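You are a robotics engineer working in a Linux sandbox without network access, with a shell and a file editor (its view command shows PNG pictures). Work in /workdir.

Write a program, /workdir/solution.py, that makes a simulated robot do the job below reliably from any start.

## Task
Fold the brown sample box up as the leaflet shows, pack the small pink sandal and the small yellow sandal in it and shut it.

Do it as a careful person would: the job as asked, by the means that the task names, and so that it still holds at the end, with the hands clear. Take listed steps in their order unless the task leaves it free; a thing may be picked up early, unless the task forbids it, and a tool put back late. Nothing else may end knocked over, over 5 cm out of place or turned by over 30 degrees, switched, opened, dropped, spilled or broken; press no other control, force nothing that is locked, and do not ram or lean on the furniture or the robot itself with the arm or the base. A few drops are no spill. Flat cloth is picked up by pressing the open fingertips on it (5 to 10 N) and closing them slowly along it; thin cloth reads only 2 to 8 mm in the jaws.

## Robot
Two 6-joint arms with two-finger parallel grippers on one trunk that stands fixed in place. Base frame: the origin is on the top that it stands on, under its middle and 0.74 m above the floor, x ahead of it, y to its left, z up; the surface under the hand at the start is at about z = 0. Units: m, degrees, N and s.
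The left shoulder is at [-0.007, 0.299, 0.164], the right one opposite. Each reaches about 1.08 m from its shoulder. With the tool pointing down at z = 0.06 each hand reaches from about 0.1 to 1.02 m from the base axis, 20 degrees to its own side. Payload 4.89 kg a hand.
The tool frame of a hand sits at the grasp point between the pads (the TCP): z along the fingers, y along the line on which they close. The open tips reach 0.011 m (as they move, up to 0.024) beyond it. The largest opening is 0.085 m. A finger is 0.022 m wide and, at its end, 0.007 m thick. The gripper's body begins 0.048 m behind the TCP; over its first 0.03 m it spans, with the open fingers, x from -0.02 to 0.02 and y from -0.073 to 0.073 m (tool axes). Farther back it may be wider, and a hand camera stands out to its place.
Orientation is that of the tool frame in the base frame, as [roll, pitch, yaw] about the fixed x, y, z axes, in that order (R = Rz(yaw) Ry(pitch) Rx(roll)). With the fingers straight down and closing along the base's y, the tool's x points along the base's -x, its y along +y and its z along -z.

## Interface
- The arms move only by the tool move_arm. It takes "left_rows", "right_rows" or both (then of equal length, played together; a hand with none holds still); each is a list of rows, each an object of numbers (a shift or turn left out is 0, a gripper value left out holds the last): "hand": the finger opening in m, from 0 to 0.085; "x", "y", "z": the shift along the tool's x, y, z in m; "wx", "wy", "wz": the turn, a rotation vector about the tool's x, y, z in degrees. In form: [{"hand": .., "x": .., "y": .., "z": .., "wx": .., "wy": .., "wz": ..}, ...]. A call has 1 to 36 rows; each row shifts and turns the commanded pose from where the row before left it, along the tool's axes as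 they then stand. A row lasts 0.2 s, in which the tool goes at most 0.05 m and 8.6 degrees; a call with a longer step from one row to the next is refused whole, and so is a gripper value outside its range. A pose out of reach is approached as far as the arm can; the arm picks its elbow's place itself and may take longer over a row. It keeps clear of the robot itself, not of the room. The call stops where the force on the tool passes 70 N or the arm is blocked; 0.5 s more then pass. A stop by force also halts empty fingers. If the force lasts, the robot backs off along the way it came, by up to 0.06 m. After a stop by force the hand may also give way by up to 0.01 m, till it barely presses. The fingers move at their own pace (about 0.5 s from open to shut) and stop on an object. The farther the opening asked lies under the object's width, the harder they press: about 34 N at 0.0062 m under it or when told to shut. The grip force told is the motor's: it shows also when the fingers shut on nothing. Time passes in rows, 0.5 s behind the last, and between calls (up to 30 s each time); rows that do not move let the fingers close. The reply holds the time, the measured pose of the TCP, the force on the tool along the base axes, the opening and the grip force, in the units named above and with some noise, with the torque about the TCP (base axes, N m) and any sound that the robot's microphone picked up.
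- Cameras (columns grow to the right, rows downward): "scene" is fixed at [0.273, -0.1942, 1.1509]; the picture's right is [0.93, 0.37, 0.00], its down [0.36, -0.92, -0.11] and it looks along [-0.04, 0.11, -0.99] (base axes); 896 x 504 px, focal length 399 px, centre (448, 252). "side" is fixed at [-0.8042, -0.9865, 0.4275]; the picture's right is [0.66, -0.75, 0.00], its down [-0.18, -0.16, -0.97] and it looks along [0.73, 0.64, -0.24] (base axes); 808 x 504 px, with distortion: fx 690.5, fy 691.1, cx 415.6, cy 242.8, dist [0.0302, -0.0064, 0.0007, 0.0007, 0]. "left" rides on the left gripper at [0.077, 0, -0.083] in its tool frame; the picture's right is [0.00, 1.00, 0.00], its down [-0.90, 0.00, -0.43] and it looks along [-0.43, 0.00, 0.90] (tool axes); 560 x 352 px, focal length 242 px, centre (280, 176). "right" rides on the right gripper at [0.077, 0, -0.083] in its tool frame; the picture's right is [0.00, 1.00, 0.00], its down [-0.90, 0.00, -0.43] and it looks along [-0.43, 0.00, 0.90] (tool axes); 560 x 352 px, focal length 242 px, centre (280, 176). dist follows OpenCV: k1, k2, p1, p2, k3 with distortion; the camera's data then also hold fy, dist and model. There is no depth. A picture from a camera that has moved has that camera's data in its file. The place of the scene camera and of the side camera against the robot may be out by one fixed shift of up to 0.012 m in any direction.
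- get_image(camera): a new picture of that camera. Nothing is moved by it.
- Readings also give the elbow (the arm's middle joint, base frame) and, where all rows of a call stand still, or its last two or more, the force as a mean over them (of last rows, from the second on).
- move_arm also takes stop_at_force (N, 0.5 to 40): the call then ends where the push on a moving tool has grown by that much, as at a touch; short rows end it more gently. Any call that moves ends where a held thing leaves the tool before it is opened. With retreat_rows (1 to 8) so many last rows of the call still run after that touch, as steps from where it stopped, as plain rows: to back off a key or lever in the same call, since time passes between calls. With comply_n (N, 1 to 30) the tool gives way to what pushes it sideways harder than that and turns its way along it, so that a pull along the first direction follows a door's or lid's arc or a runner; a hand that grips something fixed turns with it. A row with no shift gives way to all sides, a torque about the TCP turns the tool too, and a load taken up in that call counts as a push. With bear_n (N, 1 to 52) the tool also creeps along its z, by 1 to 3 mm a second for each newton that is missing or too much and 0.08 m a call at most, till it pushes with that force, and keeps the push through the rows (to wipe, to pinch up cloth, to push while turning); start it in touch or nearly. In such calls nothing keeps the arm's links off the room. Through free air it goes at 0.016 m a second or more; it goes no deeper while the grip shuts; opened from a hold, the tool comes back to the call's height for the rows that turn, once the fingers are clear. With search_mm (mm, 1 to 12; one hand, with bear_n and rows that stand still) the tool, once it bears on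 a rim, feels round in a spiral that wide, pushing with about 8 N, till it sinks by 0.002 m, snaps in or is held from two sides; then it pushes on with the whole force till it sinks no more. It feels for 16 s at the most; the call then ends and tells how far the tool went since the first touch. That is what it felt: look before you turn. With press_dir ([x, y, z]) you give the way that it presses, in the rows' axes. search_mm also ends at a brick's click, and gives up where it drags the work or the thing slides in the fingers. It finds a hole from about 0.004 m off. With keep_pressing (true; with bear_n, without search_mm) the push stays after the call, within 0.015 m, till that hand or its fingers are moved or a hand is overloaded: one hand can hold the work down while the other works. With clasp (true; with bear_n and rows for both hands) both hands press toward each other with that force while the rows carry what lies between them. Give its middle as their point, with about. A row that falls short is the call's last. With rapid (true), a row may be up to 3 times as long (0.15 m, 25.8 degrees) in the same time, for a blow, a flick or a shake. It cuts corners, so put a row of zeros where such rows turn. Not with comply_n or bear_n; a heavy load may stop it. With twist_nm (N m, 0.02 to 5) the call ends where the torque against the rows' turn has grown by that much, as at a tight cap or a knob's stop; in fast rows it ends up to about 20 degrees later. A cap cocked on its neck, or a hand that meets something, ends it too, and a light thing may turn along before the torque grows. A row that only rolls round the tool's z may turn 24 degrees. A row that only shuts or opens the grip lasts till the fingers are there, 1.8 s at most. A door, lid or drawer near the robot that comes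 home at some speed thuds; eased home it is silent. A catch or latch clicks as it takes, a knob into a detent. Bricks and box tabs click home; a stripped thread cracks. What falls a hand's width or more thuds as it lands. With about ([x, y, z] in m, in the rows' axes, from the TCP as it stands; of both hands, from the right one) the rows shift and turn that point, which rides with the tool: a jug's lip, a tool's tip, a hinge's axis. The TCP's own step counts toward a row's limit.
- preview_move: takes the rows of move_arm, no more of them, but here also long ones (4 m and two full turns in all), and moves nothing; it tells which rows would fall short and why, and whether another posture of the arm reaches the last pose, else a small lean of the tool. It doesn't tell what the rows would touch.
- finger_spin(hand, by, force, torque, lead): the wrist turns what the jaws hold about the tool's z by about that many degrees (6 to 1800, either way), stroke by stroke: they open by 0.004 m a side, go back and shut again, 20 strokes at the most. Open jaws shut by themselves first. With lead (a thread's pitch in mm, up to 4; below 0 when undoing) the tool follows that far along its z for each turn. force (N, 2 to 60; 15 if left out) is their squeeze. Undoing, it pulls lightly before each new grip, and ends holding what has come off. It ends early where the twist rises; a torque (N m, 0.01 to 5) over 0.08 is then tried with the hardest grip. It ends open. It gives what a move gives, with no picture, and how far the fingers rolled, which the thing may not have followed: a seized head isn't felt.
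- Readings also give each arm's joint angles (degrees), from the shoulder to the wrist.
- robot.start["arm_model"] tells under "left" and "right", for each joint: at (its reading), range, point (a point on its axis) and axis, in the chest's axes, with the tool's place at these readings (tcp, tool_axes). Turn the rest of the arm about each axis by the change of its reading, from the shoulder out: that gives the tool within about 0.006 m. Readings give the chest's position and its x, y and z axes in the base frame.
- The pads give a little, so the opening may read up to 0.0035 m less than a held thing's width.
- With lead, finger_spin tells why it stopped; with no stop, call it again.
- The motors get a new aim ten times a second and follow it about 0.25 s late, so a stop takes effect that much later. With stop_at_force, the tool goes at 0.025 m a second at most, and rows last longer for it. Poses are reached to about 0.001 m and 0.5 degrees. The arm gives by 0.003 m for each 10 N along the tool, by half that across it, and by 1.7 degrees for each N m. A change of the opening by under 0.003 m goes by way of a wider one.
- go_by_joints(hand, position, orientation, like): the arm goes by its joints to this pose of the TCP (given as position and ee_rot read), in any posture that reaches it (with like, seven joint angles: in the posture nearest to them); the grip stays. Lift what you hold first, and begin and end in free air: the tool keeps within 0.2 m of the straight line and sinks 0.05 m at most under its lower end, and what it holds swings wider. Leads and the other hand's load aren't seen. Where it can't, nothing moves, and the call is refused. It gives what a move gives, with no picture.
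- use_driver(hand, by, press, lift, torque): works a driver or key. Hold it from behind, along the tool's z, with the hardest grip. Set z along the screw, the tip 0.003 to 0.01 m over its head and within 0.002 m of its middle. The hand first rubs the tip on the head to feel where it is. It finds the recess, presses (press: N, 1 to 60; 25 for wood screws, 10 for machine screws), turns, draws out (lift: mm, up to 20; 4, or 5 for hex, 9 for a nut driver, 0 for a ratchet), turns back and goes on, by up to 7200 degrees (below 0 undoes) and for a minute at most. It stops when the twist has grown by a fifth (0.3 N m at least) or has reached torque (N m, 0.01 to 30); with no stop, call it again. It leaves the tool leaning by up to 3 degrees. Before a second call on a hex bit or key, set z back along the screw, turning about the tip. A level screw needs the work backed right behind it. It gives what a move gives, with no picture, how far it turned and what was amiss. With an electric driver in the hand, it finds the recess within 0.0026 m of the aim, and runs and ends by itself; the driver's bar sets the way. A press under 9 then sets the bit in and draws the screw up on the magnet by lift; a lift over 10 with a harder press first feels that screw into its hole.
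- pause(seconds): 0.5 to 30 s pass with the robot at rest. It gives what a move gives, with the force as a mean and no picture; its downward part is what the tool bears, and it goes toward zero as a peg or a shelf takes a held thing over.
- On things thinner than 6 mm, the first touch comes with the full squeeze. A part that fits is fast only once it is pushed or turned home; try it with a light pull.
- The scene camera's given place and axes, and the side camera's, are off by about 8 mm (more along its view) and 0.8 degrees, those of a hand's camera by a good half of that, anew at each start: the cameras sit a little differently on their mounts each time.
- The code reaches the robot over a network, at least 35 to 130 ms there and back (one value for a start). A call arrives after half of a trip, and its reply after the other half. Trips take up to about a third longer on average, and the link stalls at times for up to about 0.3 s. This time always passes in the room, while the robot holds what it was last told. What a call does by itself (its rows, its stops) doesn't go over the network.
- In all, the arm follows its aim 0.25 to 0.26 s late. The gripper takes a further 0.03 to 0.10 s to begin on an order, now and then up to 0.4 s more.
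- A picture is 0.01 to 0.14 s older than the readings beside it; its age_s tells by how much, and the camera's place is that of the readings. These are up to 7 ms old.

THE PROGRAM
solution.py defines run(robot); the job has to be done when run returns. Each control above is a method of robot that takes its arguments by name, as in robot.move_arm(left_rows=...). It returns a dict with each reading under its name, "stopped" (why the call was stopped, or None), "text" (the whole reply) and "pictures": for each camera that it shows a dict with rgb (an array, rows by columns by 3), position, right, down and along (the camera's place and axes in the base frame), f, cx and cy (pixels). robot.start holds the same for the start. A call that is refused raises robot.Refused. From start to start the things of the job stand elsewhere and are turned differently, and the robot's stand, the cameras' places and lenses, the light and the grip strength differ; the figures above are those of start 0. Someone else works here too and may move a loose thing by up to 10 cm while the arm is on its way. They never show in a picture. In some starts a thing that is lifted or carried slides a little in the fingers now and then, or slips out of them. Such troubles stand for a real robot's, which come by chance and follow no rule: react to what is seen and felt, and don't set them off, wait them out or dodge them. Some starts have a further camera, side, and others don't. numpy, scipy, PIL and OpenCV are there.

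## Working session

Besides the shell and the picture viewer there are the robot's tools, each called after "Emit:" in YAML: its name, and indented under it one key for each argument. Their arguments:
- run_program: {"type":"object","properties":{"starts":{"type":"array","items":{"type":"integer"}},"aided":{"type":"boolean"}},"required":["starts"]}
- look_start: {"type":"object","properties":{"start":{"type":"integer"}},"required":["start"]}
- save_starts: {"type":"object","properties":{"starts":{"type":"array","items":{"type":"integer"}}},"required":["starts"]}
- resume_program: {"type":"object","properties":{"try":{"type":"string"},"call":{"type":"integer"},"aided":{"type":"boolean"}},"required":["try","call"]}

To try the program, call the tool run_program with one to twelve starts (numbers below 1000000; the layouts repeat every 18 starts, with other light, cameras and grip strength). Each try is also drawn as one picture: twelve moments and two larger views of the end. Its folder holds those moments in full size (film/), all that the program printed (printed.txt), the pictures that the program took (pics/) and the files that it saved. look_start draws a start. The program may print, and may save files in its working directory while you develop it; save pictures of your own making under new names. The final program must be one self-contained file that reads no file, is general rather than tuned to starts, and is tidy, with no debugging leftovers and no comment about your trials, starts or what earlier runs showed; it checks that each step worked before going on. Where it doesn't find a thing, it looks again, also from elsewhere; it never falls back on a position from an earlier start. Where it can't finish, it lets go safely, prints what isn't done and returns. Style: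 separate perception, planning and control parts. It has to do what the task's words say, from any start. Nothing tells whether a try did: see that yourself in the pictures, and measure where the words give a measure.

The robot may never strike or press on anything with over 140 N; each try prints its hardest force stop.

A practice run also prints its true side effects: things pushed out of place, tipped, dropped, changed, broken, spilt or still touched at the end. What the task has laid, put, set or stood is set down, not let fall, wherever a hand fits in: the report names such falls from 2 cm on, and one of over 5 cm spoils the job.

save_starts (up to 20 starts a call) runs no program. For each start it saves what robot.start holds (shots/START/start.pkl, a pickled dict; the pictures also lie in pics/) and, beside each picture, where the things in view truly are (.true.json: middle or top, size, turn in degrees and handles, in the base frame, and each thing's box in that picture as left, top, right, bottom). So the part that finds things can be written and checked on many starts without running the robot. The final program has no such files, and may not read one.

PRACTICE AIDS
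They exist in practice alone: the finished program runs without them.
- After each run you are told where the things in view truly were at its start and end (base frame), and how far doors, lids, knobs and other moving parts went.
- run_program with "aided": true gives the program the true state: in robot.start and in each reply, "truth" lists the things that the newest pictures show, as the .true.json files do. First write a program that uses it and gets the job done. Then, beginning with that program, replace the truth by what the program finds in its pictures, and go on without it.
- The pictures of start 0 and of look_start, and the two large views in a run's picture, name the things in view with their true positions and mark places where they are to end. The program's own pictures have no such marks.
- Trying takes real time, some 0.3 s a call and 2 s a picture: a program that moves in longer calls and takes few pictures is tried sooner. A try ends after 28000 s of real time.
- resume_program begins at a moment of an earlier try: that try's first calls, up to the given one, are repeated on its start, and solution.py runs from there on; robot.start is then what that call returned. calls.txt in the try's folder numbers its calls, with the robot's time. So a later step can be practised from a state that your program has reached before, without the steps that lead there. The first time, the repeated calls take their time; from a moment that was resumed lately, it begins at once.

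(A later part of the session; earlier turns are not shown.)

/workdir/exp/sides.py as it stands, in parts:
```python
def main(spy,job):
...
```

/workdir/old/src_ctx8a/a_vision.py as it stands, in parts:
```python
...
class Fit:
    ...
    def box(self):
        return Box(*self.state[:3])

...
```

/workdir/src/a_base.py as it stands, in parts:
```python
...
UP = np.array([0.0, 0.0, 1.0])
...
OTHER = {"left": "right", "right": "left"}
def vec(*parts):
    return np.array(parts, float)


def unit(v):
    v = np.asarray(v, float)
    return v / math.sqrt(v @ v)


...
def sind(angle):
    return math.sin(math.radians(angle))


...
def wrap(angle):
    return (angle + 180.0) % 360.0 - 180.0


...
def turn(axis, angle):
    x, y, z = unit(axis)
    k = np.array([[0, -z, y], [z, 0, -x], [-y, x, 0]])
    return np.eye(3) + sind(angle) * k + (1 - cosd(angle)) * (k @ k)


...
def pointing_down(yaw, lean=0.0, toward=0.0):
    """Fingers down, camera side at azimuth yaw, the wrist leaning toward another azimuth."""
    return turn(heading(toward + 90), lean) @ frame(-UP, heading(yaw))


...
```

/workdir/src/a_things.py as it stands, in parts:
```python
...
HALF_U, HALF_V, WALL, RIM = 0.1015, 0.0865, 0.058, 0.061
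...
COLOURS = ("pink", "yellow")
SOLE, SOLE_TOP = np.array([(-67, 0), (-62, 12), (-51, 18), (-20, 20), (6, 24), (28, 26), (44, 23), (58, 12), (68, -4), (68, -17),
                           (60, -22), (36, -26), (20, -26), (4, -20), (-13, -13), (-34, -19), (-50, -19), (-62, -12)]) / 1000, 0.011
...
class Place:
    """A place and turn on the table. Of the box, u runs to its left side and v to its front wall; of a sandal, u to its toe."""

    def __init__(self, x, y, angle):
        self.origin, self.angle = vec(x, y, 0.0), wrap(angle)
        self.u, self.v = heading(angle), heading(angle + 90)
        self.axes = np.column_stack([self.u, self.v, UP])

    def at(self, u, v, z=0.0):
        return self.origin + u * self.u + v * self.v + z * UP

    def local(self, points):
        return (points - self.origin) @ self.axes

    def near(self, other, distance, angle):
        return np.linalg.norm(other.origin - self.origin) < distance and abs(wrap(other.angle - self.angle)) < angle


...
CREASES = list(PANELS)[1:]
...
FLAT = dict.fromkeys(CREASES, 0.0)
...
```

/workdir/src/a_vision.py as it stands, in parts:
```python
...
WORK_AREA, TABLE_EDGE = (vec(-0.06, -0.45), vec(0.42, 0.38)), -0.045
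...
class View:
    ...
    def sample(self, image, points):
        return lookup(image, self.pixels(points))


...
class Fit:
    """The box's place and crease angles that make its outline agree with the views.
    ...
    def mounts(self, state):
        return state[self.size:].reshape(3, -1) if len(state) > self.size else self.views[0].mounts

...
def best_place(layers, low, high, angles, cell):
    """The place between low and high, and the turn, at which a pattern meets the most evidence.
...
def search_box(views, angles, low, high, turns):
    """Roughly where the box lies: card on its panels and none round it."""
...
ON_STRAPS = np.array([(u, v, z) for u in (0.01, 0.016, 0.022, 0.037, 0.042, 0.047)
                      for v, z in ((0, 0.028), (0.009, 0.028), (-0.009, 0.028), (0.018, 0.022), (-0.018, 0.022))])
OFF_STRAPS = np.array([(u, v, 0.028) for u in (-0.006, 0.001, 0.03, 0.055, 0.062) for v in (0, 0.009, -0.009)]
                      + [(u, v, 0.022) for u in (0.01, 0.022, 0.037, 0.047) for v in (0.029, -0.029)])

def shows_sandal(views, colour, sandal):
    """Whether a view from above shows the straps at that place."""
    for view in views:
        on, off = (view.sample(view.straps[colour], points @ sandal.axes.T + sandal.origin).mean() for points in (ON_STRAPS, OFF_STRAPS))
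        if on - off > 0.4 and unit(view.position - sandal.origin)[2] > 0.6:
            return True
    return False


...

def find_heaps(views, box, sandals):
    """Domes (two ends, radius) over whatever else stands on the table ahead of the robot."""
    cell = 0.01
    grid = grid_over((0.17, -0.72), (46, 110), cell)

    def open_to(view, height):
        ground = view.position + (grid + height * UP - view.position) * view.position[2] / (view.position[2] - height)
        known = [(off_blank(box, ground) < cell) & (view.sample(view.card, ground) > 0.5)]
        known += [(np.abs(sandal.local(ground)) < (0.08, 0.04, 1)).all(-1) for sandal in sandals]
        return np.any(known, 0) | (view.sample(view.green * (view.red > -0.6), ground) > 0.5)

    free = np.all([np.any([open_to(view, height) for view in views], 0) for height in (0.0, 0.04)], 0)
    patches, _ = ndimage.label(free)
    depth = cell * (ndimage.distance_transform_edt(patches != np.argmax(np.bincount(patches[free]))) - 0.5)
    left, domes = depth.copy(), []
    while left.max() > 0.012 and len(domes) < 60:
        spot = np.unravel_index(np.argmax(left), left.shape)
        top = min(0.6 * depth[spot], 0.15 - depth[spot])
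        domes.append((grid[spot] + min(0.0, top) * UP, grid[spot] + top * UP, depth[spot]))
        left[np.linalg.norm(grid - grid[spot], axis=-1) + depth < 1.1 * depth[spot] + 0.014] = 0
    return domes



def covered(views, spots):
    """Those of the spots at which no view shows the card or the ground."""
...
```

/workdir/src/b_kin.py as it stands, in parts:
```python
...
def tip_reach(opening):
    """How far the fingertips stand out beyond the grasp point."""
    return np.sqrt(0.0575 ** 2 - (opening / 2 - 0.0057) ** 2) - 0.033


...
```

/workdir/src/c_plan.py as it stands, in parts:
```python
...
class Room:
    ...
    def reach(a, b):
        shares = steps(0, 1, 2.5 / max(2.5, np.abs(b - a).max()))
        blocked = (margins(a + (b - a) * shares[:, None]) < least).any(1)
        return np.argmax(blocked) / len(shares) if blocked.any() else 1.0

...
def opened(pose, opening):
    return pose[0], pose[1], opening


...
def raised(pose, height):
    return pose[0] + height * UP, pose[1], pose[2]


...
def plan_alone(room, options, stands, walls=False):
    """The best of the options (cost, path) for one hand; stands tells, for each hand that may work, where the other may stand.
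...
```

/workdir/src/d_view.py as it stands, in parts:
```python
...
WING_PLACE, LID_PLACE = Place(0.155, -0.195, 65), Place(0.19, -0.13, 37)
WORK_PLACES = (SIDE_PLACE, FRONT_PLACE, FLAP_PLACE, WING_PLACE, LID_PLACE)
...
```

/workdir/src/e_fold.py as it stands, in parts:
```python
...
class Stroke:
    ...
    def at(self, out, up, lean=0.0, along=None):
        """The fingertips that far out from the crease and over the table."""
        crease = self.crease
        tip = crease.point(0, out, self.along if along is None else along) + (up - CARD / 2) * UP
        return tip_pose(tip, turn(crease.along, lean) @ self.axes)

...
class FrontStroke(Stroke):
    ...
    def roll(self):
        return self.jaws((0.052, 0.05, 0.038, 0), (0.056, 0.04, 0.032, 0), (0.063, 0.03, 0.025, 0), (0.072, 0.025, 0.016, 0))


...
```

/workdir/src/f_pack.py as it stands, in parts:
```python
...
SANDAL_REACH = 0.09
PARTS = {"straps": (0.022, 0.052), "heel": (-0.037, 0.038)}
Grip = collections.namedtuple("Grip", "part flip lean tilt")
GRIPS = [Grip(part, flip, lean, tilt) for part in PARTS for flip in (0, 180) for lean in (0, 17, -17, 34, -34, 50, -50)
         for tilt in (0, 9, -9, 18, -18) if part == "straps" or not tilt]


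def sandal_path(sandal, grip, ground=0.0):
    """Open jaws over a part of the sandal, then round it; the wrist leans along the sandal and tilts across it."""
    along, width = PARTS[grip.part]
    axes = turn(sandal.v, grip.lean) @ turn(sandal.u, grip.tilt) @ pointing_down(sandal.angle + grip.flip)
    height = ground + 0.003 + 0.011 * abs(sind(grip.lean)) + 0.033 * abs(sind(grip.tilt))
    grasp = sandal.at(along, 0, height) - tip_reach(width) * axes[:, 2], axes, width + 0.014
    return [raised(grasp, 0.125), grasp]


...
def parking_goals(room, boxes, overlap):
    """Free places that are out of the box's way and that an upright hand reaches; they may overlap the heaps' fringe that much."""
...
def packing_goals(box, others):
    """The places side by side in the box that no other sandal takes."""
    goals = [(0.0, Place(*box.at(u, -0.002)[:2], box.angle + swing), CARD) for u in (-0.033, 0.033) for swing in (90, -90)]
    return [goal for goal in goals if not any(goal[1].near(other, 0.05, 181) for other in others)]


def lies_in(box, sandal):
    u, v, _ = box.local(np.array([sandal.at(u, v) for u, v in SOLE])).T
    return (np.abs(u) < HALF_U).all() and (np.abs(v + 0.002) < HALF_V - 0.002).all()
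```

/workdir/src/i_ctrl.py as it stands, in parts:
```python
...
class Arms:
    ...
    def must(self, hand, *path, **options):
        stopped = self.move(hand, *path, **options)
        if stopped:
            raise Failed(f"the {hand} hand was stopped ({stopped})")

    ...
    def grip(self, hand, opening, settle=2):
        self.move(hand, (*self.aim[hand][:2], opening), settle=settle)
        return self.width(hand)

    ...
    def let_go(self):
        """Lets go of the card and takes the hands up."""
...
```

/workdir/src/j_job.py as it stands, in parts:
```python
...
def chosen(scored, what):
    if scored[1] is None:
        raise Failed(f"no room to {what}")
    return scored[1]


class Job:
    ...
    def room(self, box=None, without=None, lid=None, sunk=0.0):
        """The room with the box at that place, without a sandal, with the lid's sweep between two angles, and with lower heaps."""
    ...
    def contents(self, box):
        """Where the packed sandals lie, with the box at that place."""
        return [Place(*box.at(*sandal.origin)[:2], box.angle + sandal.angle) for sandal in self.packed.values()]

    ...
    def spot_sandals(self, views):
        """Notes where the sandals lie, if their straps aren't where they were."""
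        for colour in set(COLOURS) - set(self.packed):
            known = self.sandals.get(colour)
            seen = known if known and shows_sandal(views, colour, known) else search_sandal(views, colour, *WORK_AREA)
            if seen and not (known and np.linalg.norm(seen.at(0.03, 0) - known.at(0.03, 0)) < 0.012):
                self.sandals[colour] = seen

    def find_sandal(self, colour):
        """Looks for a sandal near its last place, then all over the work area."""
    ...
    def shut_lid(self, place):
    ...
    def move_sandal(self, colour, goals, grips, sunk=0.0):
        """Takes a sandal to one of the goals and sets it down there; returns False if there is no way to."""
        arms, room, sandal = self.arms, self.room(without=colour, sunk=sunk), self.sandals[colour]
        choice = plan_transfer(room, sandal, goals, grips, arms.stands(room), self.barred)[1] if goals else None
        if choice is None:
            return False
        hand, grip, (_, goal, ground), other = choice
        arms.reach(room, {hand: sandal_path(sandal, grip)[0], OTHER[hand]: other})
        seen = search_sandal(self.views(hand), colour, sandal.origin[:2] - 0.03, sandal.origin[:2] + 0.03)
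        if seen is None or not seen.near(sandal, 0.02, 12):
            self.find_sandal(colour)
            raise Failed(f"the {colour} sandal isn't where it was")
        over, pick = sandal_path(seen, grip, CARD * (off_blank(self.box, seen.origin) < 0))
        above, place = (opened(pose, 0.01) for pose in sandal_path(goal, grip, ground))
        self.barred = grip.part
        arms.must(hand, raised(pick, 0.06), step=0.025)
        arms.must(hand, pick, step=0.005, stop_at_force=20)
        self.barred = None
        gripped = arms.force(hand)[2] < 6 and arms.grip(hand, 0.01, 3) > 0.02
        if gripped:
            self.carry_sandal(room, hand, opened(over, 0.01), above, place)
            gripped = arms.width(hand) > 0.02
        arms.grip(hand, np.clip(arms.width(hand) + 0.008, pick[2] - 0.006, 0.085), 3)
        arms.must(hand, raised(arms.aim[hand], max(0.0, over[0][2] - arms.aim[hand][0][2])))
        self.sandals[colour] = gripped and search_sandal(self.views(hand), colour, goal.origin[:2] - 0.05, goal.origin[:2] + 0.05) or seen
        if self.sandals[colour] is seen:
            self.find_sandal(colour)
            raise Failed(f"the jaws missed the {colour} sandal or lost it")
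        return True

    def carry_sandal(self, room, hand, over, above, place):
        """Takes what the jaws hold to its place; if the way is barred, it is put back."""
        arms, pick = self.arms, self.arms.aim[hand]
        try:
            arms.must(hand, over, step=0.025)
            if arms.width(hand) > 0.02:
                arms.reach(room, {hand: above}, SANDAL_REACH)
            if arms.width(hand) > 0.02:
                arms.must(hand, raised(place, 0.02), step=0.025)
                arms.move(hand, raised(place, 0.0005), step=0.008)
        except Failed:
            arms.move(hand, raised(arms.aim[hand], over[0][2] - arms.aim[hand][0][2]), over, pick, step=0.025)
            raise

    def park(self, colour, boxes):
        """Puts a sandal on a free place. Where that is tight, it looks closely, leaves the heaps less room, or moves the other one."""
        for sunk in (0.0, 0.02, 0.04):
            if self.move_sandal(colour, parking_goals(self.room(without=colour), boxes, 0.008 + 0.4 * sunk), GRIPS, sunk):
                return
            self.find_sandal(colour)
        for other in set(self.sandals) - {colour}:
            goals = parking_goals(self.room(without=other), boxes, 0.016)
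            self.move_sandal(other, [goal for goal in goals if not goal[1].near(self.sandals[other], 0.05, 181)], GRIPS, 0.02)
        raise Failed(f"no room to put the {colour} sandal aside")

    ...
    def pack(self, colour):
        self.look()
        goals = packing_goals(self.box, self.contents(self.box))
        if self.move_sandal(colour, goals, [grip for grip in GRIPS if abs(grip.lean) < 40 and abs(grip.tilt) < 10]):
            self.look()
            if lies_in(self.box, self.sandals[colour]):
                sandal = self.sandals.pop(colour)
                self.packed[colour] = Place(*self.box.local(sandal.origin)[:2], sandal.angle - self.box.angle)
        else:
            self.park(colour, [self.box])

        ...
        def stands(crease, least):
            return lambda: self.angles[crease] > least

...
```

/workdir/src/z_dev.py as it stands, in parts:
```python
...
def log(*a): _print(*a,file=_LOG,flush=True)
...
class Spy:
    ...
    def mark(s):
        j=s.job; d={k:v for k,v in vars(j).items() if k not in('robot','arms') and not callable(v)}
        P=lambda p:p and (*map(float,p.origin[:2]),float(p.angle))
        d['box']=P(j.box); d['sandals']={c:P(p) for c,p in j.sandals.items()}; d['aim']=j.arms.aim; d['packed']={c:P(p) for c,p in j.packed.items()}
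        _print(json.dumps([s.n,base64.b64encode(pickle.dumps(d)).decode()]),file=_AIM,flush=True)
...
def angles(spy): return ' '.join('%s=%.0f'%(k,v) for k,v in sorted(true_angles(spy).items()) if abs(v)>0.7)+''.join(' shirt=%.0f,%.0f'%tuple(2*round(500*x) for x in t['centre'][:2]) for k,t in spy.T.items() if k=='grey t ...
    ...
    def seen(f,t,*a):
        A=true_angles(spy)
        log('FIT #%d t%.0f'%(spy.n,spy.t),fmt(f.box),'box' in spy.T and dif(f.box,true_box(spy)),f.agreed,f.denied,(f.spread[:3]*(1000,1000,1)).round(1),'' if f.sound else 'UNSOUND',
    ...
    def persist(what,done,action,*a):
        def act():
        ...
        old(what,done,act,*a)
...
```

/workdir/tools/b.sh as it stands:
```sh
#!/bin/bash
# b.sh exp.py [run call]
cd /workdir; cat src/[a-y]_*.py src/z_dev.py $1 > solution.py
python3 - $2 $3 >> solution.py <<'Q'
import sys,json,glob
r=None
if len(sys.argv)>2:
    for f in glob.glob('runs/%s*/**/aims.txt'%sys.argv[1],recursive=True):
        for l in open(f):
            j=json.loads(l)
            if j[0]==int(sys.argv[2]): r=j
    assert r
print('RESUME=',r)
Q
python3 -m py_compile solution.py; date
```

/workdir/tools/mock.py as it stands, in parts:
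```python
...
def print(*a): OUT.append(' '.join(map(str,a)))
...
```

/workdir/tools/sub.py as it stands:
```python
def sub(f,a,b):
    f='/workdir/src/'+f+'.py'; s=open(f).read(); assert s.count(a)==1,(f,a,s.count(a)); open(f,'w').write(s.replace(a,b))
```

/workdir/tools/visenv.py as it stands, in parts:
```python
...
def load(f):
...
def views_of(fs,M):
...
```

```bash
cd /workdir; sed -n 16,18p src/a_things.py; rm -rf old/src_v5; cp -r src old/src_v5; cat > /tmp/e.py <<'E'
exec(open('/workdir/tools/sub.py').read())
sub('a_things','''    """A place and turn on the table. Of the box, u runs to its left side and v to its front wall; of a sandal, u to its toe."""

    def __init__(self, x, y, angle):
        self.origin, self.angle = vec(x, y, 0.0), wrap(angle)
''','''    """A place and turn on the table. Of the box, u runs to its left side and v to its front wall; of a sandal, u to its toe.

    For a sandal that stands on its edge, toppled is 1 or -1: the sign of v on the side of its straps."""

    def __init__(self, x, y, angle, toppled=0):
        self.origin, self.angle, self.toppled = vec(x, y, 0.0), wrap(angle), toppled
''')
s=open('/workdir/src/a_vision.py').read()
a=s.index('def shows_sandal'); b=s.index('def find_heaps')
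s=s[:a].rstrip('\n')+'''
ON_SOLE = np.array([(0.9 * u, share * v, SOLE_TOP / 2) for u, v in SOLE for share in (0.3, 0.75)])


def rolled(points, toppled):
    """A sandal's points as they lie when it has toppled to that side."""
    u, v, z = points.T
    return np.column_stack([u, toppled * (z - SOLE_TOP / 2), 0.004 * np.round((0.025 - toppled * v) / 0.004)]) if toppled else points


def share_of(view, image, sandal, points):
    return view.sample(image, rolled(points, sandal.toppled) @ sandal.axes.T + sandal.origin).mean()


def shows_sandal(views, colour, sandal):
    """Whether a view from above shows the straps at that place."""
    for view in views:
        on, off = (share_of(view, view.straps[colour], sandal, points) for points in (ON_STRAPS, OFF_STRAPS))
        if on - off > 0.4 and unit(view.position - sandal.origin)[2] > 0.6:
            return True
    return False


def match_sandal(views, colour, low, high, toppled):
    """The likeliest place of a sandal that lies that way up, by its straps and its sole."""
    along = np.roll(SOLE, -1, 0) - np.roll(SOLE, 1, 0)
    outward = along[:, ::-1] * vec(-1, 1) / np.hypot(*along.T)[:, None]

    def straps(places):
        return sum(view.sample(view.straps[colour], places) for view in views) * (places[..., 0] > TABLE_EDGE)

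    def sole(places):
        return sum(view.sample(view.pale, places) for view in views)

    def ground(places):
        return sum(view.sample(view.green, places) for view in views)

    sandal = Place(0, 0, 0)
    for cell, turns in ((0.004, np.arange(0, 360, 5 if toppled else 10)), (0.001, np.arange(-12, 13, 1.5))):
        rim = np.array([(*point, SOLE_TOP) for side in (-1, 1) for point in SOLE + side * (cell + 0.001) * outward])
        layers = [(ON_STRAPS, 1.0, straps), (OFF_STRAPS, -0.7, straps),
                  (ON_SOLE, -1.0, ground) if toppled else (rim, np.repeat([0.6, -0.6], len(SOLE)), sole)]
        layers += [(ON_SOLE, 0.3, sole)] if toppled else []
        sandal = best_place([(rolled(points, toppled), *rest) for points, *rest in layers], low, high, sandal.angle + turns, cell)
        low, high = sandal.origin[:2] - 0.008, sandal.origin[:2] + 0.008
    return Place(*sandal.origin[:2], sandal.angle, toppled)


def search_sandal(views, colour, low, high):
    """The sandal's place; None if no view shows it. Where the table shows through its sole, it may stand on its edge."""
    def bare(sandal):
        return max(share_of(view, view.green, sandal, ON_SOLE) for view in views)

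    flat = match_sandal(views, colour, low, high, 0)
    found = [flat] if shows_sandal(views, colour, flat) else []
    if not found or bare(flat) > 0.15:
        on_edge = [match_sandal(views, colour, low, high, side) for side in (1, -1)]
        found += [sandal for sandal in on_edge if shows_sandal(views, colour, sandal) and bare(sandal) < 0.15]
    return min(found, key=lambda sandal: bare(sandal) + 0.12 * abs(sandal.toppled), default=None)


'''+s[b:]
s=s.replace("    return domes\n\n\n\n","    return domes\n\n\n")
open('/workdir/src/a_vision.py','w').write(s)
E
python3 /tmp/e.py; cat > /tmp/t.py <<'E'
exec(open('/workdir/tools/visenv.py').read())
import time
d='runs/103_start80'; M=np.zeros((3,7))
fs=[f for f in sorted(glob.glob(d+'/pics/*.png')) if '/000_' not in f]
V,_=views_of(fs[:11],M); f=Fit(V,search_box(V[3:],FLAT,*WORK_AREA,range(0,360,4)),FLAT,calibrate=True); print(f.sound,f.box.origin)
pickle.dump(M,open('/tmp/M80.pkl','wb'))
fmt=lambda p:p and '(%.0f,%.0f,%.0f,%d)'%(*p.origin[:2]*1000,p.angle,p.toppled)
for ns in ([409],[419,420],[422,423],[431],[433,434],[442],[449,450],[458,459],[461,462],[464],[466,467],[475,476],[478],[493],[495,496],[504,505],[508],[510,511],[424,425,426],[512,513,514]):
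    V,_=views_of([glob.glob(d+'/pics/%03d_*.png'%n)[0] for n in ns],M); t=time.time()
    area=WORK_AREA if len(ns)>1 else (vec(0.15,0.12),vec(0.21,0.19))
    r=search_sandal(V,'yellow',*area); t=time.time()-t
    H=[match_sandal(V,'yellow',*area,k) for k in (0,1,-1)]
    print(ns,fmt(r),'%.1fs'%t,*['%s s%.2f b%.2f'%(fmt(h),max(share_of(v,v.straps['yellow'],h,ON_STRAPS)-share_of(v,v.straps['yellow'],h,OFF_STRAPS) for v in V),max(share_of(v,v.green,h,ON_SOLE) for v in V)) for h in H],sep=' | ')
E
python3 /tmp/t.py
```

```text
SOLE, SOLE_TOP = np.array([(-67, 0), (-62, 12), (-51, 18), (-20, 20), (6, 24), (28, 26), (44, 23), (58, 12), (68, -4), (68, -17),
                           (60, -22), (36, -26), (20, -26), (4, -20), (-13, -13), (-34, -19), (-50, -19), (-62, -12)]) / 1000, 0.011

True [ 0.12 -0.21  0.  ]
[409] | (183,124,-178,0) | 0.0s | (183,124,-178,0) s0.85 b0.00 | (187,128,170,1) s0.51 b0.01 | (187,123,-175,-1) s0.54 b0.00
[419, 420] | (200,174,117,1) | 1.0s | (185,166,122,0) s0.33 b0.38 | (200,174,117,1) s0.55 b0.00 | (205,230,-121,-1) s0.33 b0.06
[422, 423] | (202,172,117,1) | 1.1s | (190,192,-163,0) s0.47 b0.36 | (202,172,117,1) s0.65 b0.00 | (338,271,2,-1) s0.00 b0.00
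[431] | (200,172,118,1) | 0.3s | (199,153,137,0) s0.33 b0.55 | (200,172,118,1) s0.44 b0.00 | (186,197,-60,-1) s0.08 b0.01
[433, 434] | (203,175,116,1) | 0.9s | (190,168,123,0) s0.46 b0.36 | (203,175,116,1) s0.55 b0.01 | (197,222,-92,-1) s0.57 b0.03
[442] | (201,175,118,1) | 0.2s | (187,166,122,0) s0.49 b0.49 | (201,175,118,1) s0.68 b0.00 | (196,181,118,-1) s0.00 b0.00
[449, 450] | (193,170,117,1) | 1.1s | (182,165,132,0) s0.40 b0.42 | (193,170,117,1) s0.59 b0.01 | (208,214,-134,-1) s0.33 b0.11
[458, 459] | (192,171,117,1) | 1.0s | (121,183,14,0) s0.42 b0.53 | (192,171,117,1) s0.74 b0.01 | (292,295,5,-1) s0.00 b0.00
[461, 462] | (194,168,117,1) | 0.9s | (123,180,14,0) s0.45 b0.68 | (194,168,117,1) s0.61 b0.00 | (210,210,-138,-1) s0.32 b0.06
[464] | (194,163,118,1) | 0.2s | (183,184,152,0) s0.50 b0.61 | (194,163,118,1) s0.41 b0.00 | (176,194,-62,-1) s0.12 b0.05
[466, 467] | (193,170,117,1) | 0.8s | (182,165,132,0) s0.48 b0.46 | (193,170,117,1) s0.62 b0.01 | (208,214,-134,-1) s0.33 b0.08
[475, 476] | (192,168,117,1) | 0.9s | (178,162,122,0) s0.41 b0.40 | (192,168,117,1) s0.50 b0.00 | (265,291,0,-1) s0.00 b0.00
[478] | (192,172,117,1) | 0.3s | (181,167,132,0) s0.40 b0.39 | (192,172,117,1) s0.51 b0.00 | (182,188,-62,-1) s-0.04 b0.02
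[493] | (191,167,118,1) | 0.3s | (188,148,137,0) s0.36 b0.57 | (191,167,118,1) s0.48 b0.00 | (177,191,-62,-1) s0.07 b0.00
[495, 496] | (193,170,117,1) | 0.9s | (182,165,132,0) s0.49 b0.45 | (193,170,117,1) s0.61 b0.01 | (208,214,-134,-1) s0.34 b0.07
[504, 505] | (192,169,118,1) | 0.9s | (179,160,122,0) s0.47 b0.40 | (192,169,118,1) s0.71 b0.00 | (209,207,-140,-1) s0.38 b0.04
[508] | (194,166,120,1) | 0.2s | (179,175,110,0) s0.35 b0.50 | (194,166,120,1) s0.46 b0.00 | (177,191,-60,-1) s0.05 b0.01
[510, 511] | (193,170,116,1) | 0.9s | (182,165,132,0) s0.47 b0.45 | (193,170,116,1) s0.59 b0.02 | (209,214,-134,-1) s0.32 b0.06
[424, 425, 426] | (202,172,117,1) | 1.2s | (133,171,20,0) s0.42 b0.67 | (202,172,117,1) s0.65 b0.00 | (211,221,-125,-1) s0.35 b0.00
[512, 513, 514] | (194,168,117,1) | 1.2s | (181,164,130,0) s0.47 b0.41 | (194,168,117,1) s0.61 b0.00 | (271,296,162,-1) s0.00 b0.00
```

```bash
cd /workdir; cat > /tmp/e.py <<'E'
exec(open('/workdir/tools/sub.py').read())
sub('a_vision','''def shows_sandal(views, colour, sandal):
    """Whether a view from above shows the straps at that place."""
    for view in views:
        on, off = (share_of(view, view.straps[colour], sandal, points) for points in (ON_STRAPS, OFF_STRAPS))
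        if on - off > 0.4 and unit(view.position - sandal.origin)[2] > 0.6:
            return True
    return False
''','''def strap_contrast(views, colour, sandal):
    """How plainly the best view from above shows the straps at that place."""
    return max((np.subtract(*(share_of(view, view.straps[colour], sandal, points) for points in (ON_STRAPS, OFF_STRAPS)))
                for view in views if unit(view.position - sandal.origin)[2] > 0.6), default=0.0)


def shows_sandal(views, colour, sandal):
    return strap_contrast(views, colour, sandal) > (0.33 if sandal.toppled else 0.4)
''')
sub('a_vision','''    flat = match_sandal(views, colour, low, high, 0)
    found = [flat] if shows_sandal(views, colour, flat) else []
    if not found or bare(flat) > 0.15:
        on_edge = [match_sandal(views, colour, low, high, side) for side in (1, -1)]
        found += [sandal for sandal in on_edge if shows_sandal(views, colour, sandal) and bare(sandal) < 0.15]
    return min(found, key=lambda sandal: bare(sandal) + 0.12 * abs(sandal.toppled), default=None)
''','''    flat = match_sandal(views, colour, low, high, 0)
    if bare(flat) > 0.25:
        on_edge = max((match_sandal(views, colour, low, high, side) for side in (1, -1)),
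                      key=lambda sandal: strap_contrast(views, colour, sandal) - 2 * bare(sandal))
        if shows_sandal(views, colour, on_edge) and bare(on_edge) < 0.12:
            return on_edge
    return flat if shows_sandal(views, colour, flat) else None
''')
sub('a_vision','''        layers = [(ON_STRAPS, 1.0, straps), (OFF_STRAPS, -0.7, straps),
                  (ON_SOLE, -1.0, ground) if toppled else (rim, np.repeat([0.6, -0.6], len(SOLE)), sole)]
        layers += [(ON_SOLE, 0.3, sole)] if toppled else []
''','''        layers = [(ON_STRAPS, 1.0, straps), (OFF_STRAPS, -0.7, straps)]
        layers += [(ON_SOLE, -1.0, ground), (ON_SOLE, 0.3, sole)] if toppled else [(rim, np.repeat([0.6, -0.6], len(SOLE)), sole)]
''')
sub('f_pack','''PARTS = {"straps": (0.022, 0.052), "heel": (-0.037, 0.038)}
''','''PARTS = {"straps": (0.022, 0.052), "heel": (-0.037, 0.038), "waist's edge": (-0.015, 0.011), "heel's edge": (-0.042, 0.011)}
''')
sub('f_pack','''GRIPS = [Grip(part, flip, lean, tilt) for part in PARTS for flip in (0, 180) for lean in (0, 17, -17, 34, -34, 50, -50)
         for tilt in (0, 9, -9, 18, -18) if part == "straps" or not tilt]
''','''GRIPS = [Grip(part, flip, lean, tilt) for part in ("straps", "heel") for flip in (0, 180) for lean in (0, 17, -17, 34, -34, 50, -50)
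         for tilt in (0, 9, -9, 18, -18) if part == "straps" or not tilt]


def righting_grips(toppled):
    """Pinches on a toppled sandal's sole; they tilt at the goal, so that it settles on its sole there."""
    return [Grip(part, flip, lean, 38 * toppled) for part in PARTS if "edge" in part for flip in (0, 180) for lean in (0, 20, -20)]


def righting_path(sandal, grip, ground):
    """Open jaws over the upper edge of a sandal's sole, then round it. For a flat place they are tilted as it stands on its edge."""
    along, width = PARTS[grip.part]
    roll, aside = (np.eye(3), 0.0) if sandal.toppled else (turn(sandal.u, grip.tilt), math.copysign(0.025, grip.tilt))
    axes = roll @ turn(sandal.v, grip.lean) @ pointing_down(sandal.angle + grip.flip)
    tip = sandal.at(along, aside, ground + 0.16 * abs(aside)) + 0.024 * roll[:, 2]
    grasp = tip - tip_reach(width) * axes[:, 2], axes, width + 0.024
    return [raised(grasp, 0.125), grasp]
''')
sub('f_pack','''    along, width = PARTS[grip.part]
    axes = turn(sandal.v, grip.lean) @ turn(sandal.u, grip.tilt)''','''    if "edge" in grip.part:
        return righting_path(sandal, grip, ground)
    along, width = PARTS[grip.part]
    axes = turn(sandal.v, grip.lean) @ turn(sandal.u, grip.tilt)''')
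sub('f_pack','''    return (np.abs(u) < HALF_U).all()''','''    return not sandal.toppled and (np.abs(u) < HALF_U).all()''')
sub('j_job','''        if seen is None or not seen.near(sandal, 0.02, 12):
''','''        if seen is None or seen.toppled != sandal.toppled or not seen.near(sandal, 0.02, 12):
''')
sub('j_job','''        above, place = (opened(pose, 0.01) for pose in sandal_path(goal, grip, ground))
''','''        shut = 0.002 if seen.toppled else 0.01
        above, place = (opened(pose, shut) for pose in sandal_path(goal, grip, ground))
''')
sub('j_job','''arms.grip(hand, 0.01, 3) > 0.02
''','''arms.grip(hand, shut, 3) > 2 * shut
''')
sub('j_job','''opened(over, 0.01), above, place)
            gripped = arms.width(hand) > 0.02
''','''opened(over, shut), above, place)
            gripped = arms.width(hand) > 2 * shut
''')
sub('j_job','''            if arms.width(hand) > 0.02:
                arms.reach(room, {hand: above}, SANDAL_REACH)
            if arms.width(hand) > 0.02:
''','''            if arms.width(hand) > 2 * over[2]:
                arms.reach(room, {hand: above}, SANDAL_REACH)
            if arms.width(hand) > 2 * over[2]:
''')
sub('j_job','''            if self.move_sandal(colour, parking_goals(self.room(without=colour), boxes, 0.008 + 0.4 * sunk), GRIPS, sunk):
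''','''            grips = righting_grips(self.sandals[colour].toppled) if self.sandals[colour].toppled else GRIPS
            if self.move_sandal(colour, parking_goals(self.room(without=colour), boxes, 0.008 + 0.4 * sunk), grips, sunk):
''')
sub('j_job','''        goals = packing_goals(self.box, self.contents(self.box))
''','''        goals = [] if self.sandals[colour].toppled else packing_goals(self.box, self.contents(self.box))
''')
sub('j_job','''            if seen and not (known and np.linalg.norm(seen.at(0.03, 0) - known.at(0.03, 0)) < 0.012):
''','''            if seen and not seen.toppled and not (known and np.linalg.norm(seen.at(0.03, 0) - known.at(0.03, 0)) < 0.012):
''')
E
python3 /tmp/e.py
cat > /tmp/t2.py <<'E'
exec(open('/workdir/tools/visenv.py').read())
import time,base64
from multiprocessing import Pool
fmt=lambda p:p and '(%.0f,%.0f,%.0f,%d)'%(*p.origin[:2]*1000,p.angle,p.toppled)
def one(d):
    M=np.zeros((3,7)); fs=[f for f in sorted(glob.glob(d+'/pics/*.png')) if '/000_' not in f]
    V,_=views_of(fs[:13],M); f=Fit(V[:11],search_box(V[3:11],FLAT,*WORK_AREA,range(0,360,4)),FLAT,calibrate=True)
    out=[d[5:],f.sound,f.agreed,f.denied]; S=[]
    for c in COLOURS:
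        r=search_sandal(V[11:],c,*WORK_AREA); S.append(r); out+=[fmt(r),r and '%.2f/%.2f'%(strap_contrast(V[11:],c,r),max(share_of(v,v.green,r,ON_SOLE) for v in V[11:]))]
    H=find_heaps(V,f.box,[s for s in S if s]); out.append(len(H))
    if d.endswith('103_start80'): pickle.dump((M,H),open('/tmp/S80.pkl','wb'))
    N={int(f.split('/')[-1][:3]):f for f in fs}
    for n,f in N.items():
        if n>int(fs[12].split('/')[-1][:3]) and n-1 not in N and n+1 not in N:
            W,_=views_of([f],M)
            R=[(strap_contrast(W,c,r),c,r) for c in COLOURS if (r:=search_sandal(W,c,*WORK_AREA))]
            out+=['%s%.1f/%.2f%s'%(c[0],s,share_of(W[0],W[0].green,r,ON_SOLE),' TOPPLED%d%s'%(n,fmt(r)) if r.toppled else '') for s,c,r in R]
    return ' '.join(map(str,out))
if __name__=='__main__':
    with Pool(2) as p:
        for r in p.imap(one,['runs/103_start80'] if len(sys.argv)>1 else [d for d in sorted(glob.glob('runs/10[23]_*')) if not d.endswith('80')]): print(r,flush=True)
E
python3 /tmp/t2.py 1 | cut -c1-300
(python3 /tmp/t2.py > /tmp/t2.out 2>&1 &)
cat > /tmp/mk.py <<'E'
import pickle,base64
M,H=pickle.load(open('/tmp/S80.pkl','rb'))
open('/workdir/exp/edge.py','w').write('''def main(spy,job):
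    job.mounts[:],job.heaps=pickle.loads(base64.b64decode(%r))
    job.box=Place(0.188,-0.131,37); job.clicks=2
    job.angles.update({c:90.0 for c in CREASES}); job.angles.update({'top':80.0,'inner':99.0,'back':34.0,'lid':3.0,'flap':60.0})
    job.sandals={'yellow':Place(0.18,0.125,-179)}; job.packed={'pink':Place(0.033,0,90)}
    job.find_sandal('yellow')
    job.persist("pack the yellow sandal", lambda: 'yellow' in job.packed, lambda: job.pack('yellow'), 8)
    job.persist("shut the lid", lambda: job.angles["back"] + job.angles["lid"] > 172, lambda: job.shut_lid(LID_PLACE))
'''%base64.b64encode(pickle.dumps((M,H))).decode())
E
python3 /tmp/mk.py; sed -i "s/if k not in('robot','arms')/if k not in('robot','arms','balances')/" src/z_dev.py; tools/b.sh exp/edge.py
```

```text
103_start80 True 1161 7 (103,127,-8,0) 1.00/0.00 (134,49,2,0) 0.98/0.00 33 p1.0/0.00 y0.9/0.00 p1.0/0.00 y1.0/0.00 y1.0/0.00 p0.8/0.00 y0.9/0.00 p1.0/0.00 y0.7/0.00 TOPPLED368(175,158,-173,1) y0.9/0.00 p0.6/0.00 TOPPLED409(214,-113,129,-1) y0.9/0.00 y0.5/0.19 y0.7/0.00 TOPPLED442(201,173,117,1) y0.4
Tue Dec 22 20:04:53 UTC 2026
```

Emit:
resume_program:
  try: "103_start80"
  call: 385
  aided: true

```text
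start 80: the program ran to its end; ended at 723 s after 44 calls; force stops 0; side effects: none; picture: runs/106_start80/film.png
truly, at the start (base frame, m): brown sample box middle [0.115, -0.206, 0.002], turned -178.0 degrees; small pink sandal middle [0.103, 0.128, 0.015], turned -9.0 degrees; brown sample box inside top [0.115, -0.208, 0.003], turned -178.0 degrees; small yellow sandal middle [0.133, 0.05, 0.015], turned 0.0 degrees; grey t-shirt middle [0.43, -0.019, 0.047]; brown sample box left lid wing middle [0.243, -0.431, 0.002], turned to 0.0 degrees (shut 90.0, open 0.0); brown sample box left back ear middle [0.25, -0.314, 0.002], turned to 0.0 degrees (shut 90.0, open 0.0); box leaflet middle [0.627, -0.323, 0.133], turned -89.0 degrees; folded teal t-shirt middle [0.467, -0.724, 0.029], turned -89.0 degrees; folded teal t-shirt middle [0.484, -0.719, 0.009], turned -91.0 degrees; brown sample box left front ear middle [0.241, -0.089, 0.002], turned to -0.0 degrees (shut 90.0, open 0.0); brown sample box lid flap middle [0.127, -0.538, 0.002], turned to 0.0 degrees (shut 90.0, open 0.0); brown sample box lid middle [0.123, -0.432, 0.002], turned to 0.0 degrees (shut 90.0, open 0.0); brown sample box left side middle [0.246, -0.201, 0.002], turned to 0.0 degrees (shut 90.0, open 0.0); brown sample box back wall middle [0.119, -0.322, 0.002], turned to -0.0 degrees (shut 90.0, open 0.0); bent shank middle [0.257, 0.212, 0.035], turned 0.0 degrees
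truly, at the end (base frame, m): brown sample box middle [0.188, -0.13, 0.002], turned -144.0 degrees; small pink sandal middle [0.215, -0.11, 0.018], turned 126.0 degrees; small yellow sandal middle [0.165, -0.153, 0.018], turned -54.0 degrees; brown sample box wall top middle [0.139, -0.063, 0.06], turned to 81.7 degrees (shut 90.0, open 0.0); brown sample box lid middle [0.193, -0.136, 0.058], turned to 93.0 degrees (shut 90.0, open 0.0); brown sample box back wall middle [0.241, -0.2, 0.031], turned to 87.9 degrees (shut 90.0, open 0.0); brown sample box front wall middle [0.137, -0.06, 0.031], turned to 89.6 degrees (shut 90.0, open 0.0); brown sample box inner wall middle [0.141, -0.066, 0.032], turned to 97.5 degrees (shut 90.0, open 0.0); brown sample box lid flap middle [0.144, -0.069, 0.032], turned to 86.9 degrees (shut 90.0, open 0.0); brown sample box left back ear middle [0.296, -0.154, 0.03], turned to 89.5 degrees (shut 90.0, open 0.0); brown sample box left front ear middle [0.197, -0.02, 0.03], turned to 89.6 degrees (shut 90.0, open 0.0); brown sample box left lid wing middle [0.269, -0.076, 0.036], turned to 90.6 degrees (shut 90.0, open 0.0); brown sample box right back ear middle [0.18, -0.24, 0.031], turned to 89.7 degrees (shut 90.0, open 0.0); brown sample box left side middle [0.27, -0.07, 0.031], turned to 90.3 degrees (shut 90.0, open 0.0); brown sample box right lid wing middle [0.113, -0.19, 0.036], turned to 91.7 degrees (shut 90.0, open 0.0); brown sample box right side middle [0.107, -0.19, 0.031], turned to 89.4 degrees (shut 90.0, open 0.0)
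truly, parts that move: brown sample box left lid wing turns from 90 (shut) to 0 (open) degrees: 0 at the start, 0 to 90.6 on the way, 90.6 at the end; brown sample box left back ear turns from 90 (shut) to 0 (open) degrees: 0 at the start, 0 to 93.4 on the way, 89.5 at the end; brown sample box left front ear turns from 90 (shut) to 0 (open) degrees: -0 at the start, -0 to 90.1 on the way, 89.6 at the end; brown sample box lid flap turns from 90 (shut) to 0 (open) degrees: 0 at the start, 0 to 98 on the way, 86.9 at the end; brown sample box lid turns from 90 (shut) to 0 (open) degrees: 0 at the start, 0 to 93 on the way, 93 at the end; brown sample box left side turns from 90 (shut) to 0 (open) degrees: 0 at the start, 0 to 90.3 on the way, 90.3 at the end; brown sample box back wall turns from 90 (shut) to 0 (open) degrees: -0 at the start, -0 to 90.5 on the way, 87.9 at the end; brown sample box front wall turns from 90 (shut) to 0 (open) degrees: 89.6 at the start, 89.6 to 90.5 on the way, 89.6 at the end
```

```bash
cd /workdir; cut -c1-170 $(ls -d runs/*_start80 | tail -1)/log.txt | head -70; cut -c1-260 /tmp/t2.out
```

```text
 #1 reach r 4 [146 211 248] F [1 0 0] w0.0 [0 0] 0  fw=90 lbe=93 ls=90 rs=89 wt=80 shirt=430,-20 
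STEP pack the yellow sandal #3 t660 20:05:18 (188,-131,37.0) [0.0 0.0 0.0]
FIT #6 t660 (188,-131,36.9) [-0.6 -0.1 -0.1] 195 0 [0.4 0.4 0.2]  fw=90/90 wt=80/80 iw=99/100 bw=34 lid=3 lf=60 ls=90/90 llw=91 lfe=90 lbe=90/93 rs=90/89 rlw=90 rfe=90 rb
transfer 0.0 ('right', 'straps', 180, 0, 0, '(162,-153,-53.1)') 0.1s
 #7 reach r 4 [135 225 148] F [ 0 -1  1] w66.2 [1 0] 0  iw=100 
sandal yellow (183,127,174.5) [-2.1 0.7 1.5] (0.015, 0)
 #9 move_sandal r 3 [135 224  84] F [1 1 0] w66.2 [1 0] 0   
 #10 move_sandal r 12 [136 224  25] F [-1  0 -1] w66.2 [1 0] 0   
 #11 move_sandal r 4 [136 224  25] F [ 0 -1  0] w53.2 [1 0] 0   
 #12 carry_sandal r 5 [136 225 151] F [0 0 0] w53.2 [1 0] 0   
 #13 reach r 30 [-32 -25 153] F [-1  0  0] w53.2 [1 0] 0  bw=34 lf=60 lid=3 llw=91 rbe=92 rlw=93 
 #14 carry_sandal r 5 [-32 -24  45] F [-1  0 -1] w53.2 [1 0] 0   
 #15 carry_sandal r 3 [-33 -24  28] F [-1 -1  5] w53.2 [1 1] 0   
 #16 move_sandal r 4 [-33 -24  28] F [0 0 0] w61.1 [1 1] 0   
 #17 move_sandal r 4 [-34 -23 150] F [0 0 0] w61.1 [1 1] 0   
sandal yellow (163,-155,-53.0) [0.3 -1.0 0.0] (0.018, 0)
FIT #21 t682 (188,-131,36.8) [-1.1 -1.0 -0.2] 238 6 [0.5 0.6 0.2]  fw=90/90 wt=80/80 iw=99/100 bw=33/34 lid=3/3 lf=62/60 ls=92/90 llw=90/91 lfe=90 lbe=90/93 rs=89/89 rlw=
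STEP shut the lid #21 t682 20:05:33 (188,-131,36.8) [-1.1 -1.0 -0.2]
pair 0.004 ('right', 12, 81) 0.5s
pair 0.004 ('right', 12, 81) 0.2s
 #22 reach r 14 [  24 -360  157] F [1 0 0] w0.2 [1 1] 0   
 #23 reach l 19 [144  88 152] F [0 0 0] w0.0 [1 1] 0   
FIT #26 t692 (187,-131,36.8) [-1.3 -0.5 -0.2] 277 0 [0.4 0.4 0.2]  fw=91/90 wt=80/80 iw=99/100 bw=33/34 lid=3/3 lf=62/60 ls=90/90 llw=90/91 lfe=90/90 lbe=90/93 rs=89/89 r
 #27 pin l 2 [97 83 93] F [1 0 0] w0.0 [1 1] 0  lfe=90 rfe=90 
 #28 pin l 2 [98 82 87] F [-2  3 14] w0.0 [1 1] 0  rfe=91 
 #29 pin l 1 [99 82 87] F [-4  3 24] w0.0 [1 1] 0  iw=99 
 #30 push_lid r 22 [ 25 -30 158] F [ 0 -1  0] w0.2 [1 1] 0  bw=90 iw=98 lf=61 lid=42 wt=82 
 #31 push_lid r 8 [ 25 -56 124] F [0 0 2] w85.2 [1 1] 0   
 #32 push_lid r 7 [ 26 -60  76] F [ 0 -3  1] w85.4 [1 1] 0  lf=60 lid=65 
 #33 unpin l 4 [137  88 157] F [0 1 1] w0.0 [2 1] -1   
 #34 reach l 14 [ 26 135 139] F [1 0 0] w0.0 [2 1] -1   
 #35 tuck_flap l 2 [ 26 136  89] F [0 0 0] w0.0 [2 1] 0  rfe=90 
 #36 tuck_flap l 9 [25 90 90] F [-1  2  0] w0.0 [2 1] 0  lf=98 lid=64 
 #37 tuck_flap r 6 [ 26 -60  60] F [ 1 -1  4] w85.7 [2 1] 0  bw=87 lbe=90 lf=95 lid=80 rbe=89 
 #38 tuck_flap l 4 [ 24 136 140] F [0 1 0] w0.0 [1 1] -1  lf=94 lid=81 rlw=92 
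 #39 tuck_flap r 9 [ 26 -60  43] F [0 1 2] w85.7 [1 1] -1  bw=88 lf=87 lid=93 rbe=90 
 #40 tuck_flap r 4 [ 26 -66 146] F [0 0 0] w85.7 [1 1] -1   
FIT #44 t723 (188,-130,36.3) [-0.5 -0.1 0.3] 301 0 [0.3 0.3 0.2]  fw=89/90 wt=80/82 iw=99/98 bw=87/88 lid=92/93 lf=88/87 ls=90/90 llw=90/91 lfe=90/90 lbe=90/90 rs=91/89 r
END #44 t723 20:06:00 bw=88 fw=90 iw=98 lbe=90 lf=87 lfe=90 lid=93 llw=91 ls=90 rbe=90 rfe=90 rlw=92 rs=89 wt=82 shirt=430,-20
102_start132 True 963 1 (74,208,-63,0) 0.99/0.00 (261,75,-3,0) 0.72/0.00 33 y1.0/0.00 p1.0/0.00 y1.0/0.00 p1.0/0.00 y0.9/0.00 p1.0/0.00 y0.8/0.00 y1.0/0.00
102_start68 True 1260 52 (54,178,74,0) 0.97/0.00 (183,44,-8,0) 0.88/0.00 36 y1.0/0.00 p0.8/0.00 TOPPLED44(50,228,-88,1) y1.0/0.00 p0.9/0.00 y0.8/0.00 p0.5/0.00 y1.0/0.00
102_start69 True 1350 60 (58,183,-44,0) 0.99/0.00 (133,33,16,0) 0.97/0.00 34 p1.0/0.00 y1.0/0.00 p1.0/0.00 y1.0/0.00 p1.0/0.00 y1.0/0.00
102_start70 True 1148 41 (56,187,-177,0) 0.59/0.03 (171,72,-10,0) 0.99/0.00 33 y1.0/0.00 y1.0/0.00 p1.0/0.00 p0.8/0.00 y1.0/0.00
102_start71 True 1276 7 (61,162,146,0) 0.95/0.00 (156,6,16,0) 0.94/0.00 31 p0.8/0.00 y1.0/0.00 p0.5/0.00 y1.0/0.00 p1.0/0.00 y1.0/0.00 y1.0/0.00
102_start72 True 1124 24 (59,240,24,0) 0.99/0.01 (194,67,-148,0) 0.91/0.00 33 p0.9/0.00 y1.0/0.00 y0.9/0.00 p1.0/0.00 y1.0/0.00
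102_start73 True 1028 9 (107,215,37,0) 0.94/0.00 (143,78,-32,0) 0.94/0.00 29 p0.5/0.00 y1.0/0.00 p0.9/0.00 y1.0/0.00 p0.9/0.00 y1.0/0.00 p1.0/0.00 y1.0/0.00 p1.0/0.00 y1.0/0.00 p1.0/0.00 y1.0/0.00
102_start76 True 1202 16 (39,192,8,0) 1.00/0.00 (108,98,-172,0) 0.83/0.00 31 p1.0/0.00 y1.0/0.00 p0.5/0.00 y1.0/0.00
102_start77 True 1235 15 (69,199,-74,0) 0.98/0.00 (203,68,-22,0) 0.93/0.00 34 p0.9/0.00 y1.0/0.00 p1.0/0.00 y0.9/0.00 p0.6/0.00 y0.8/0.00 p1.0/0.00 y0.5/0.00 TOPPLED376(279,126,170,-1) p1.0/0.00 y1.0/0.00
102_start83 True 1394 33 (44,201,-177,0) 0.99/0.00 (196,83,2,0) 0.97/0.00 32 y1.0/0.00 p1.0/0.00 p0.6/0.00 TOPPLED373(182,-111,32,1) y1.0/0.00
102_start85 True 1236 7 (104,170,-73,0) 0.99/0.00 (133,51,-2,0) 0.88/0.00 30 p1.0/0.00 y1.0/0.00 y1.0/0.00 p1.0/0.00 y0.7/0.00 p0.7/0.00 y1.0/0.00
102_start92 True 1419 2 (133,195,100,0) 0.97/0.00 (154,44,-2,0) 0.94/0.00 35 p0.7/0.00 y1.0/0.00 y1.0/0.00 p1.0/0.00 y0.5/0.00 y1.0/0.00
103_start103 True 1039 3 (104,170,-73,0) 0.99/0.00 (133,51,0,0) 0.96/0.00 33 p1.0/0.00 y1.0/0.00 p1.0/0.00 y1.0/0.00 p1.0/0.00 y0.8/0.00 p0.8/0.00 TOPPLED381(215,-116,136,-1) y1.0/0.00
103_start79 True 1113 30 (91,220,-3,0) 1.00/0.00 (114,91,-77,0) 1.00/0.00 32 y1.0/0.00 p0.8/0.00 TOPPLED43(91,210,-0,1) y0.8/0.00 p1.0/0.00 y0.8/0.00 p1.0/0.00 y1.0/0.00
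103_start81 True 1102 64 (144,130,178,0) 1.00/0.00 (210,26,-12,0) 0.97/0.00 33 y0.8/0.00 p1.0/0.00 y0.8/0.00 p1.0/0.00 y0.9/0.00 p1.0/0.00 y0.7/0.00 p1.0/0.00 y1.0/0.00 y0.9/0.00
103_start82 True 1106 47 None None (133,50,0,0) 0.97/0.00 35 y1.0/0.00 y1.0/0.00 p1.0/0.00 y0.6/0.00 p0.6/0.00 y1.0/0.00
103_start84 True 1032 12 (216,193,172,0) 1.00/0.00 (210,114,2,0) 0.98/0.00 29 p1.0/0.00 y1.0/0.00 y1.0/0.00 p1.0/0.00 y1.0/0.00
103_start87 True 1246 31 (59,183,-44,0) 0.95/0.00 (132,32,17,0) 0.93/0.00 39 p1.0/0.00 y1.0/0.00 p1.0/0.00 y1.0/0.00 p1.0/0.00 y1.0/0.00 p1.0/0.00 y1.0/0.00 p1.0/0.00 y0.9/0.00 y1.0/0.00
103_start88 True 943 11 (56,186,-174,0) 0.81/0.00 (171,72,-10,0) 0.99/0.00 35 y1.0/0.00 y1.0/0.00 p1.0/0.00 p0.6/0.00 y1.0/0.00
103_start90 True 1130 17 (59,242,23,0) 0.96/0.00 (194,66,-148,0) 0.86/0.00 33 p1.0/0.00 y1.0/0.00 y1.0/0.00 p1.0/0.00 y1.0/0.00
103_start91 True 1016 3 (108,217,37,0) 1.00/0.00 (143,80,-32,0) 0.96/0.00 28 p0.5/0.22 y0.9/0.00 p0.9/0.00 y0.9/0.00
103_start93 True 1343 47 (103,171,-8,0) 1.00/0.06 (139,56,-23,0) 0.98/0.00 34 p1.0/0.00 y1.0/0.00 p1.0/0.00 y0.9/0.00 p1.0/0.00 y0.5/0.00 y0.9/0.00
103_start94 True 1305 6 (39,193,6,0) 1.00/0.00 (109,99,-174,0) 0.85/0.00 34 p1.0/0.00 y0.9/0.00 p0.9/0.00 y1.0/0.00 p1.0/0.00 y1.0/0.00 y0.8/0.00
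```

```bash
cd /workdir; cat > exp/edge.py <<'E'
def topple(spy,job,c,first):
    arms=job.arms; s=job.sandals[c]; room=job.room(without=c,sunk=0.02); opts=[]
    for side in (first,-first):
        for pre in (25,35,45,55):
            for yaw in (90,-90):
                axes=turn(s.u,side*pre)@pointing_down(s.angle+yaw)
                tip=s.at(0.029,-side*0.002,0.017+0.006*sind(pre)); pos=tip-tip_reach(0.047)*axes[:,2]
                pivot=s.at(0,side*0.026,0.0)
                def at(a,up): R=turn(s.u,-side*a); return (pivot+R@(pos-pivot)+up*UP,R@axes,0.03)
                opts.append((0.004*(side!=first)+pre*1e-4,[raised((pos,axes,0.07),0.1),(pos,axes,0.07),at(0,0.008),at(30,0.008),at(60,0.008),at(91,0.008),at(91,0.0005)]))
    hand,n,other=chosen(plan_alone(room,opts,arms.stands(room)),'topple'); P=opts[n][1]
    arms.reach(room,{hand:P[0],OTHER[hand]:other}); arms.must(hand,P[1],step=0.02); arms.grip(hand,0.03,3)
    arms.must(hand,*P[2:],step=0.01); arms.grip(hand,0.07,3); arms.must(hand,raised(arms.aim[hand],0.12))
def main(spy,job):
    job.persist("find the box", lambda: job.heaps is not None, job.survey, 3)
    for c,side in (('yellow',1),('yellow',-1),('pink',1)):
        try: topple(spy,job,c,side)
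        except Failed as e: log('notopple',e); job.arms.let_go(); continue
        job.find_sandal(c); t=spy.T['small %s sandal'%c]; log('FOUND',fmt(job.sandals[c]),job.sandals[c].toppled,t['centre'],t['yaw'],t['tilt'])
        job.persist('right it',lambda:not job.sandals[c].toppled,lambda:job.park(c,[job.box,*WORK_PLACES]))
        t=spy.T['small %s sandal'%c]; log('AFTER',fmt(job.sandals[c]),t['centre'],t['yaw'],t['tilt'])
E
tools/b.sh exp/edge.py
```

```text
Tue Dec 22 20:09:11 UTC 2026
```

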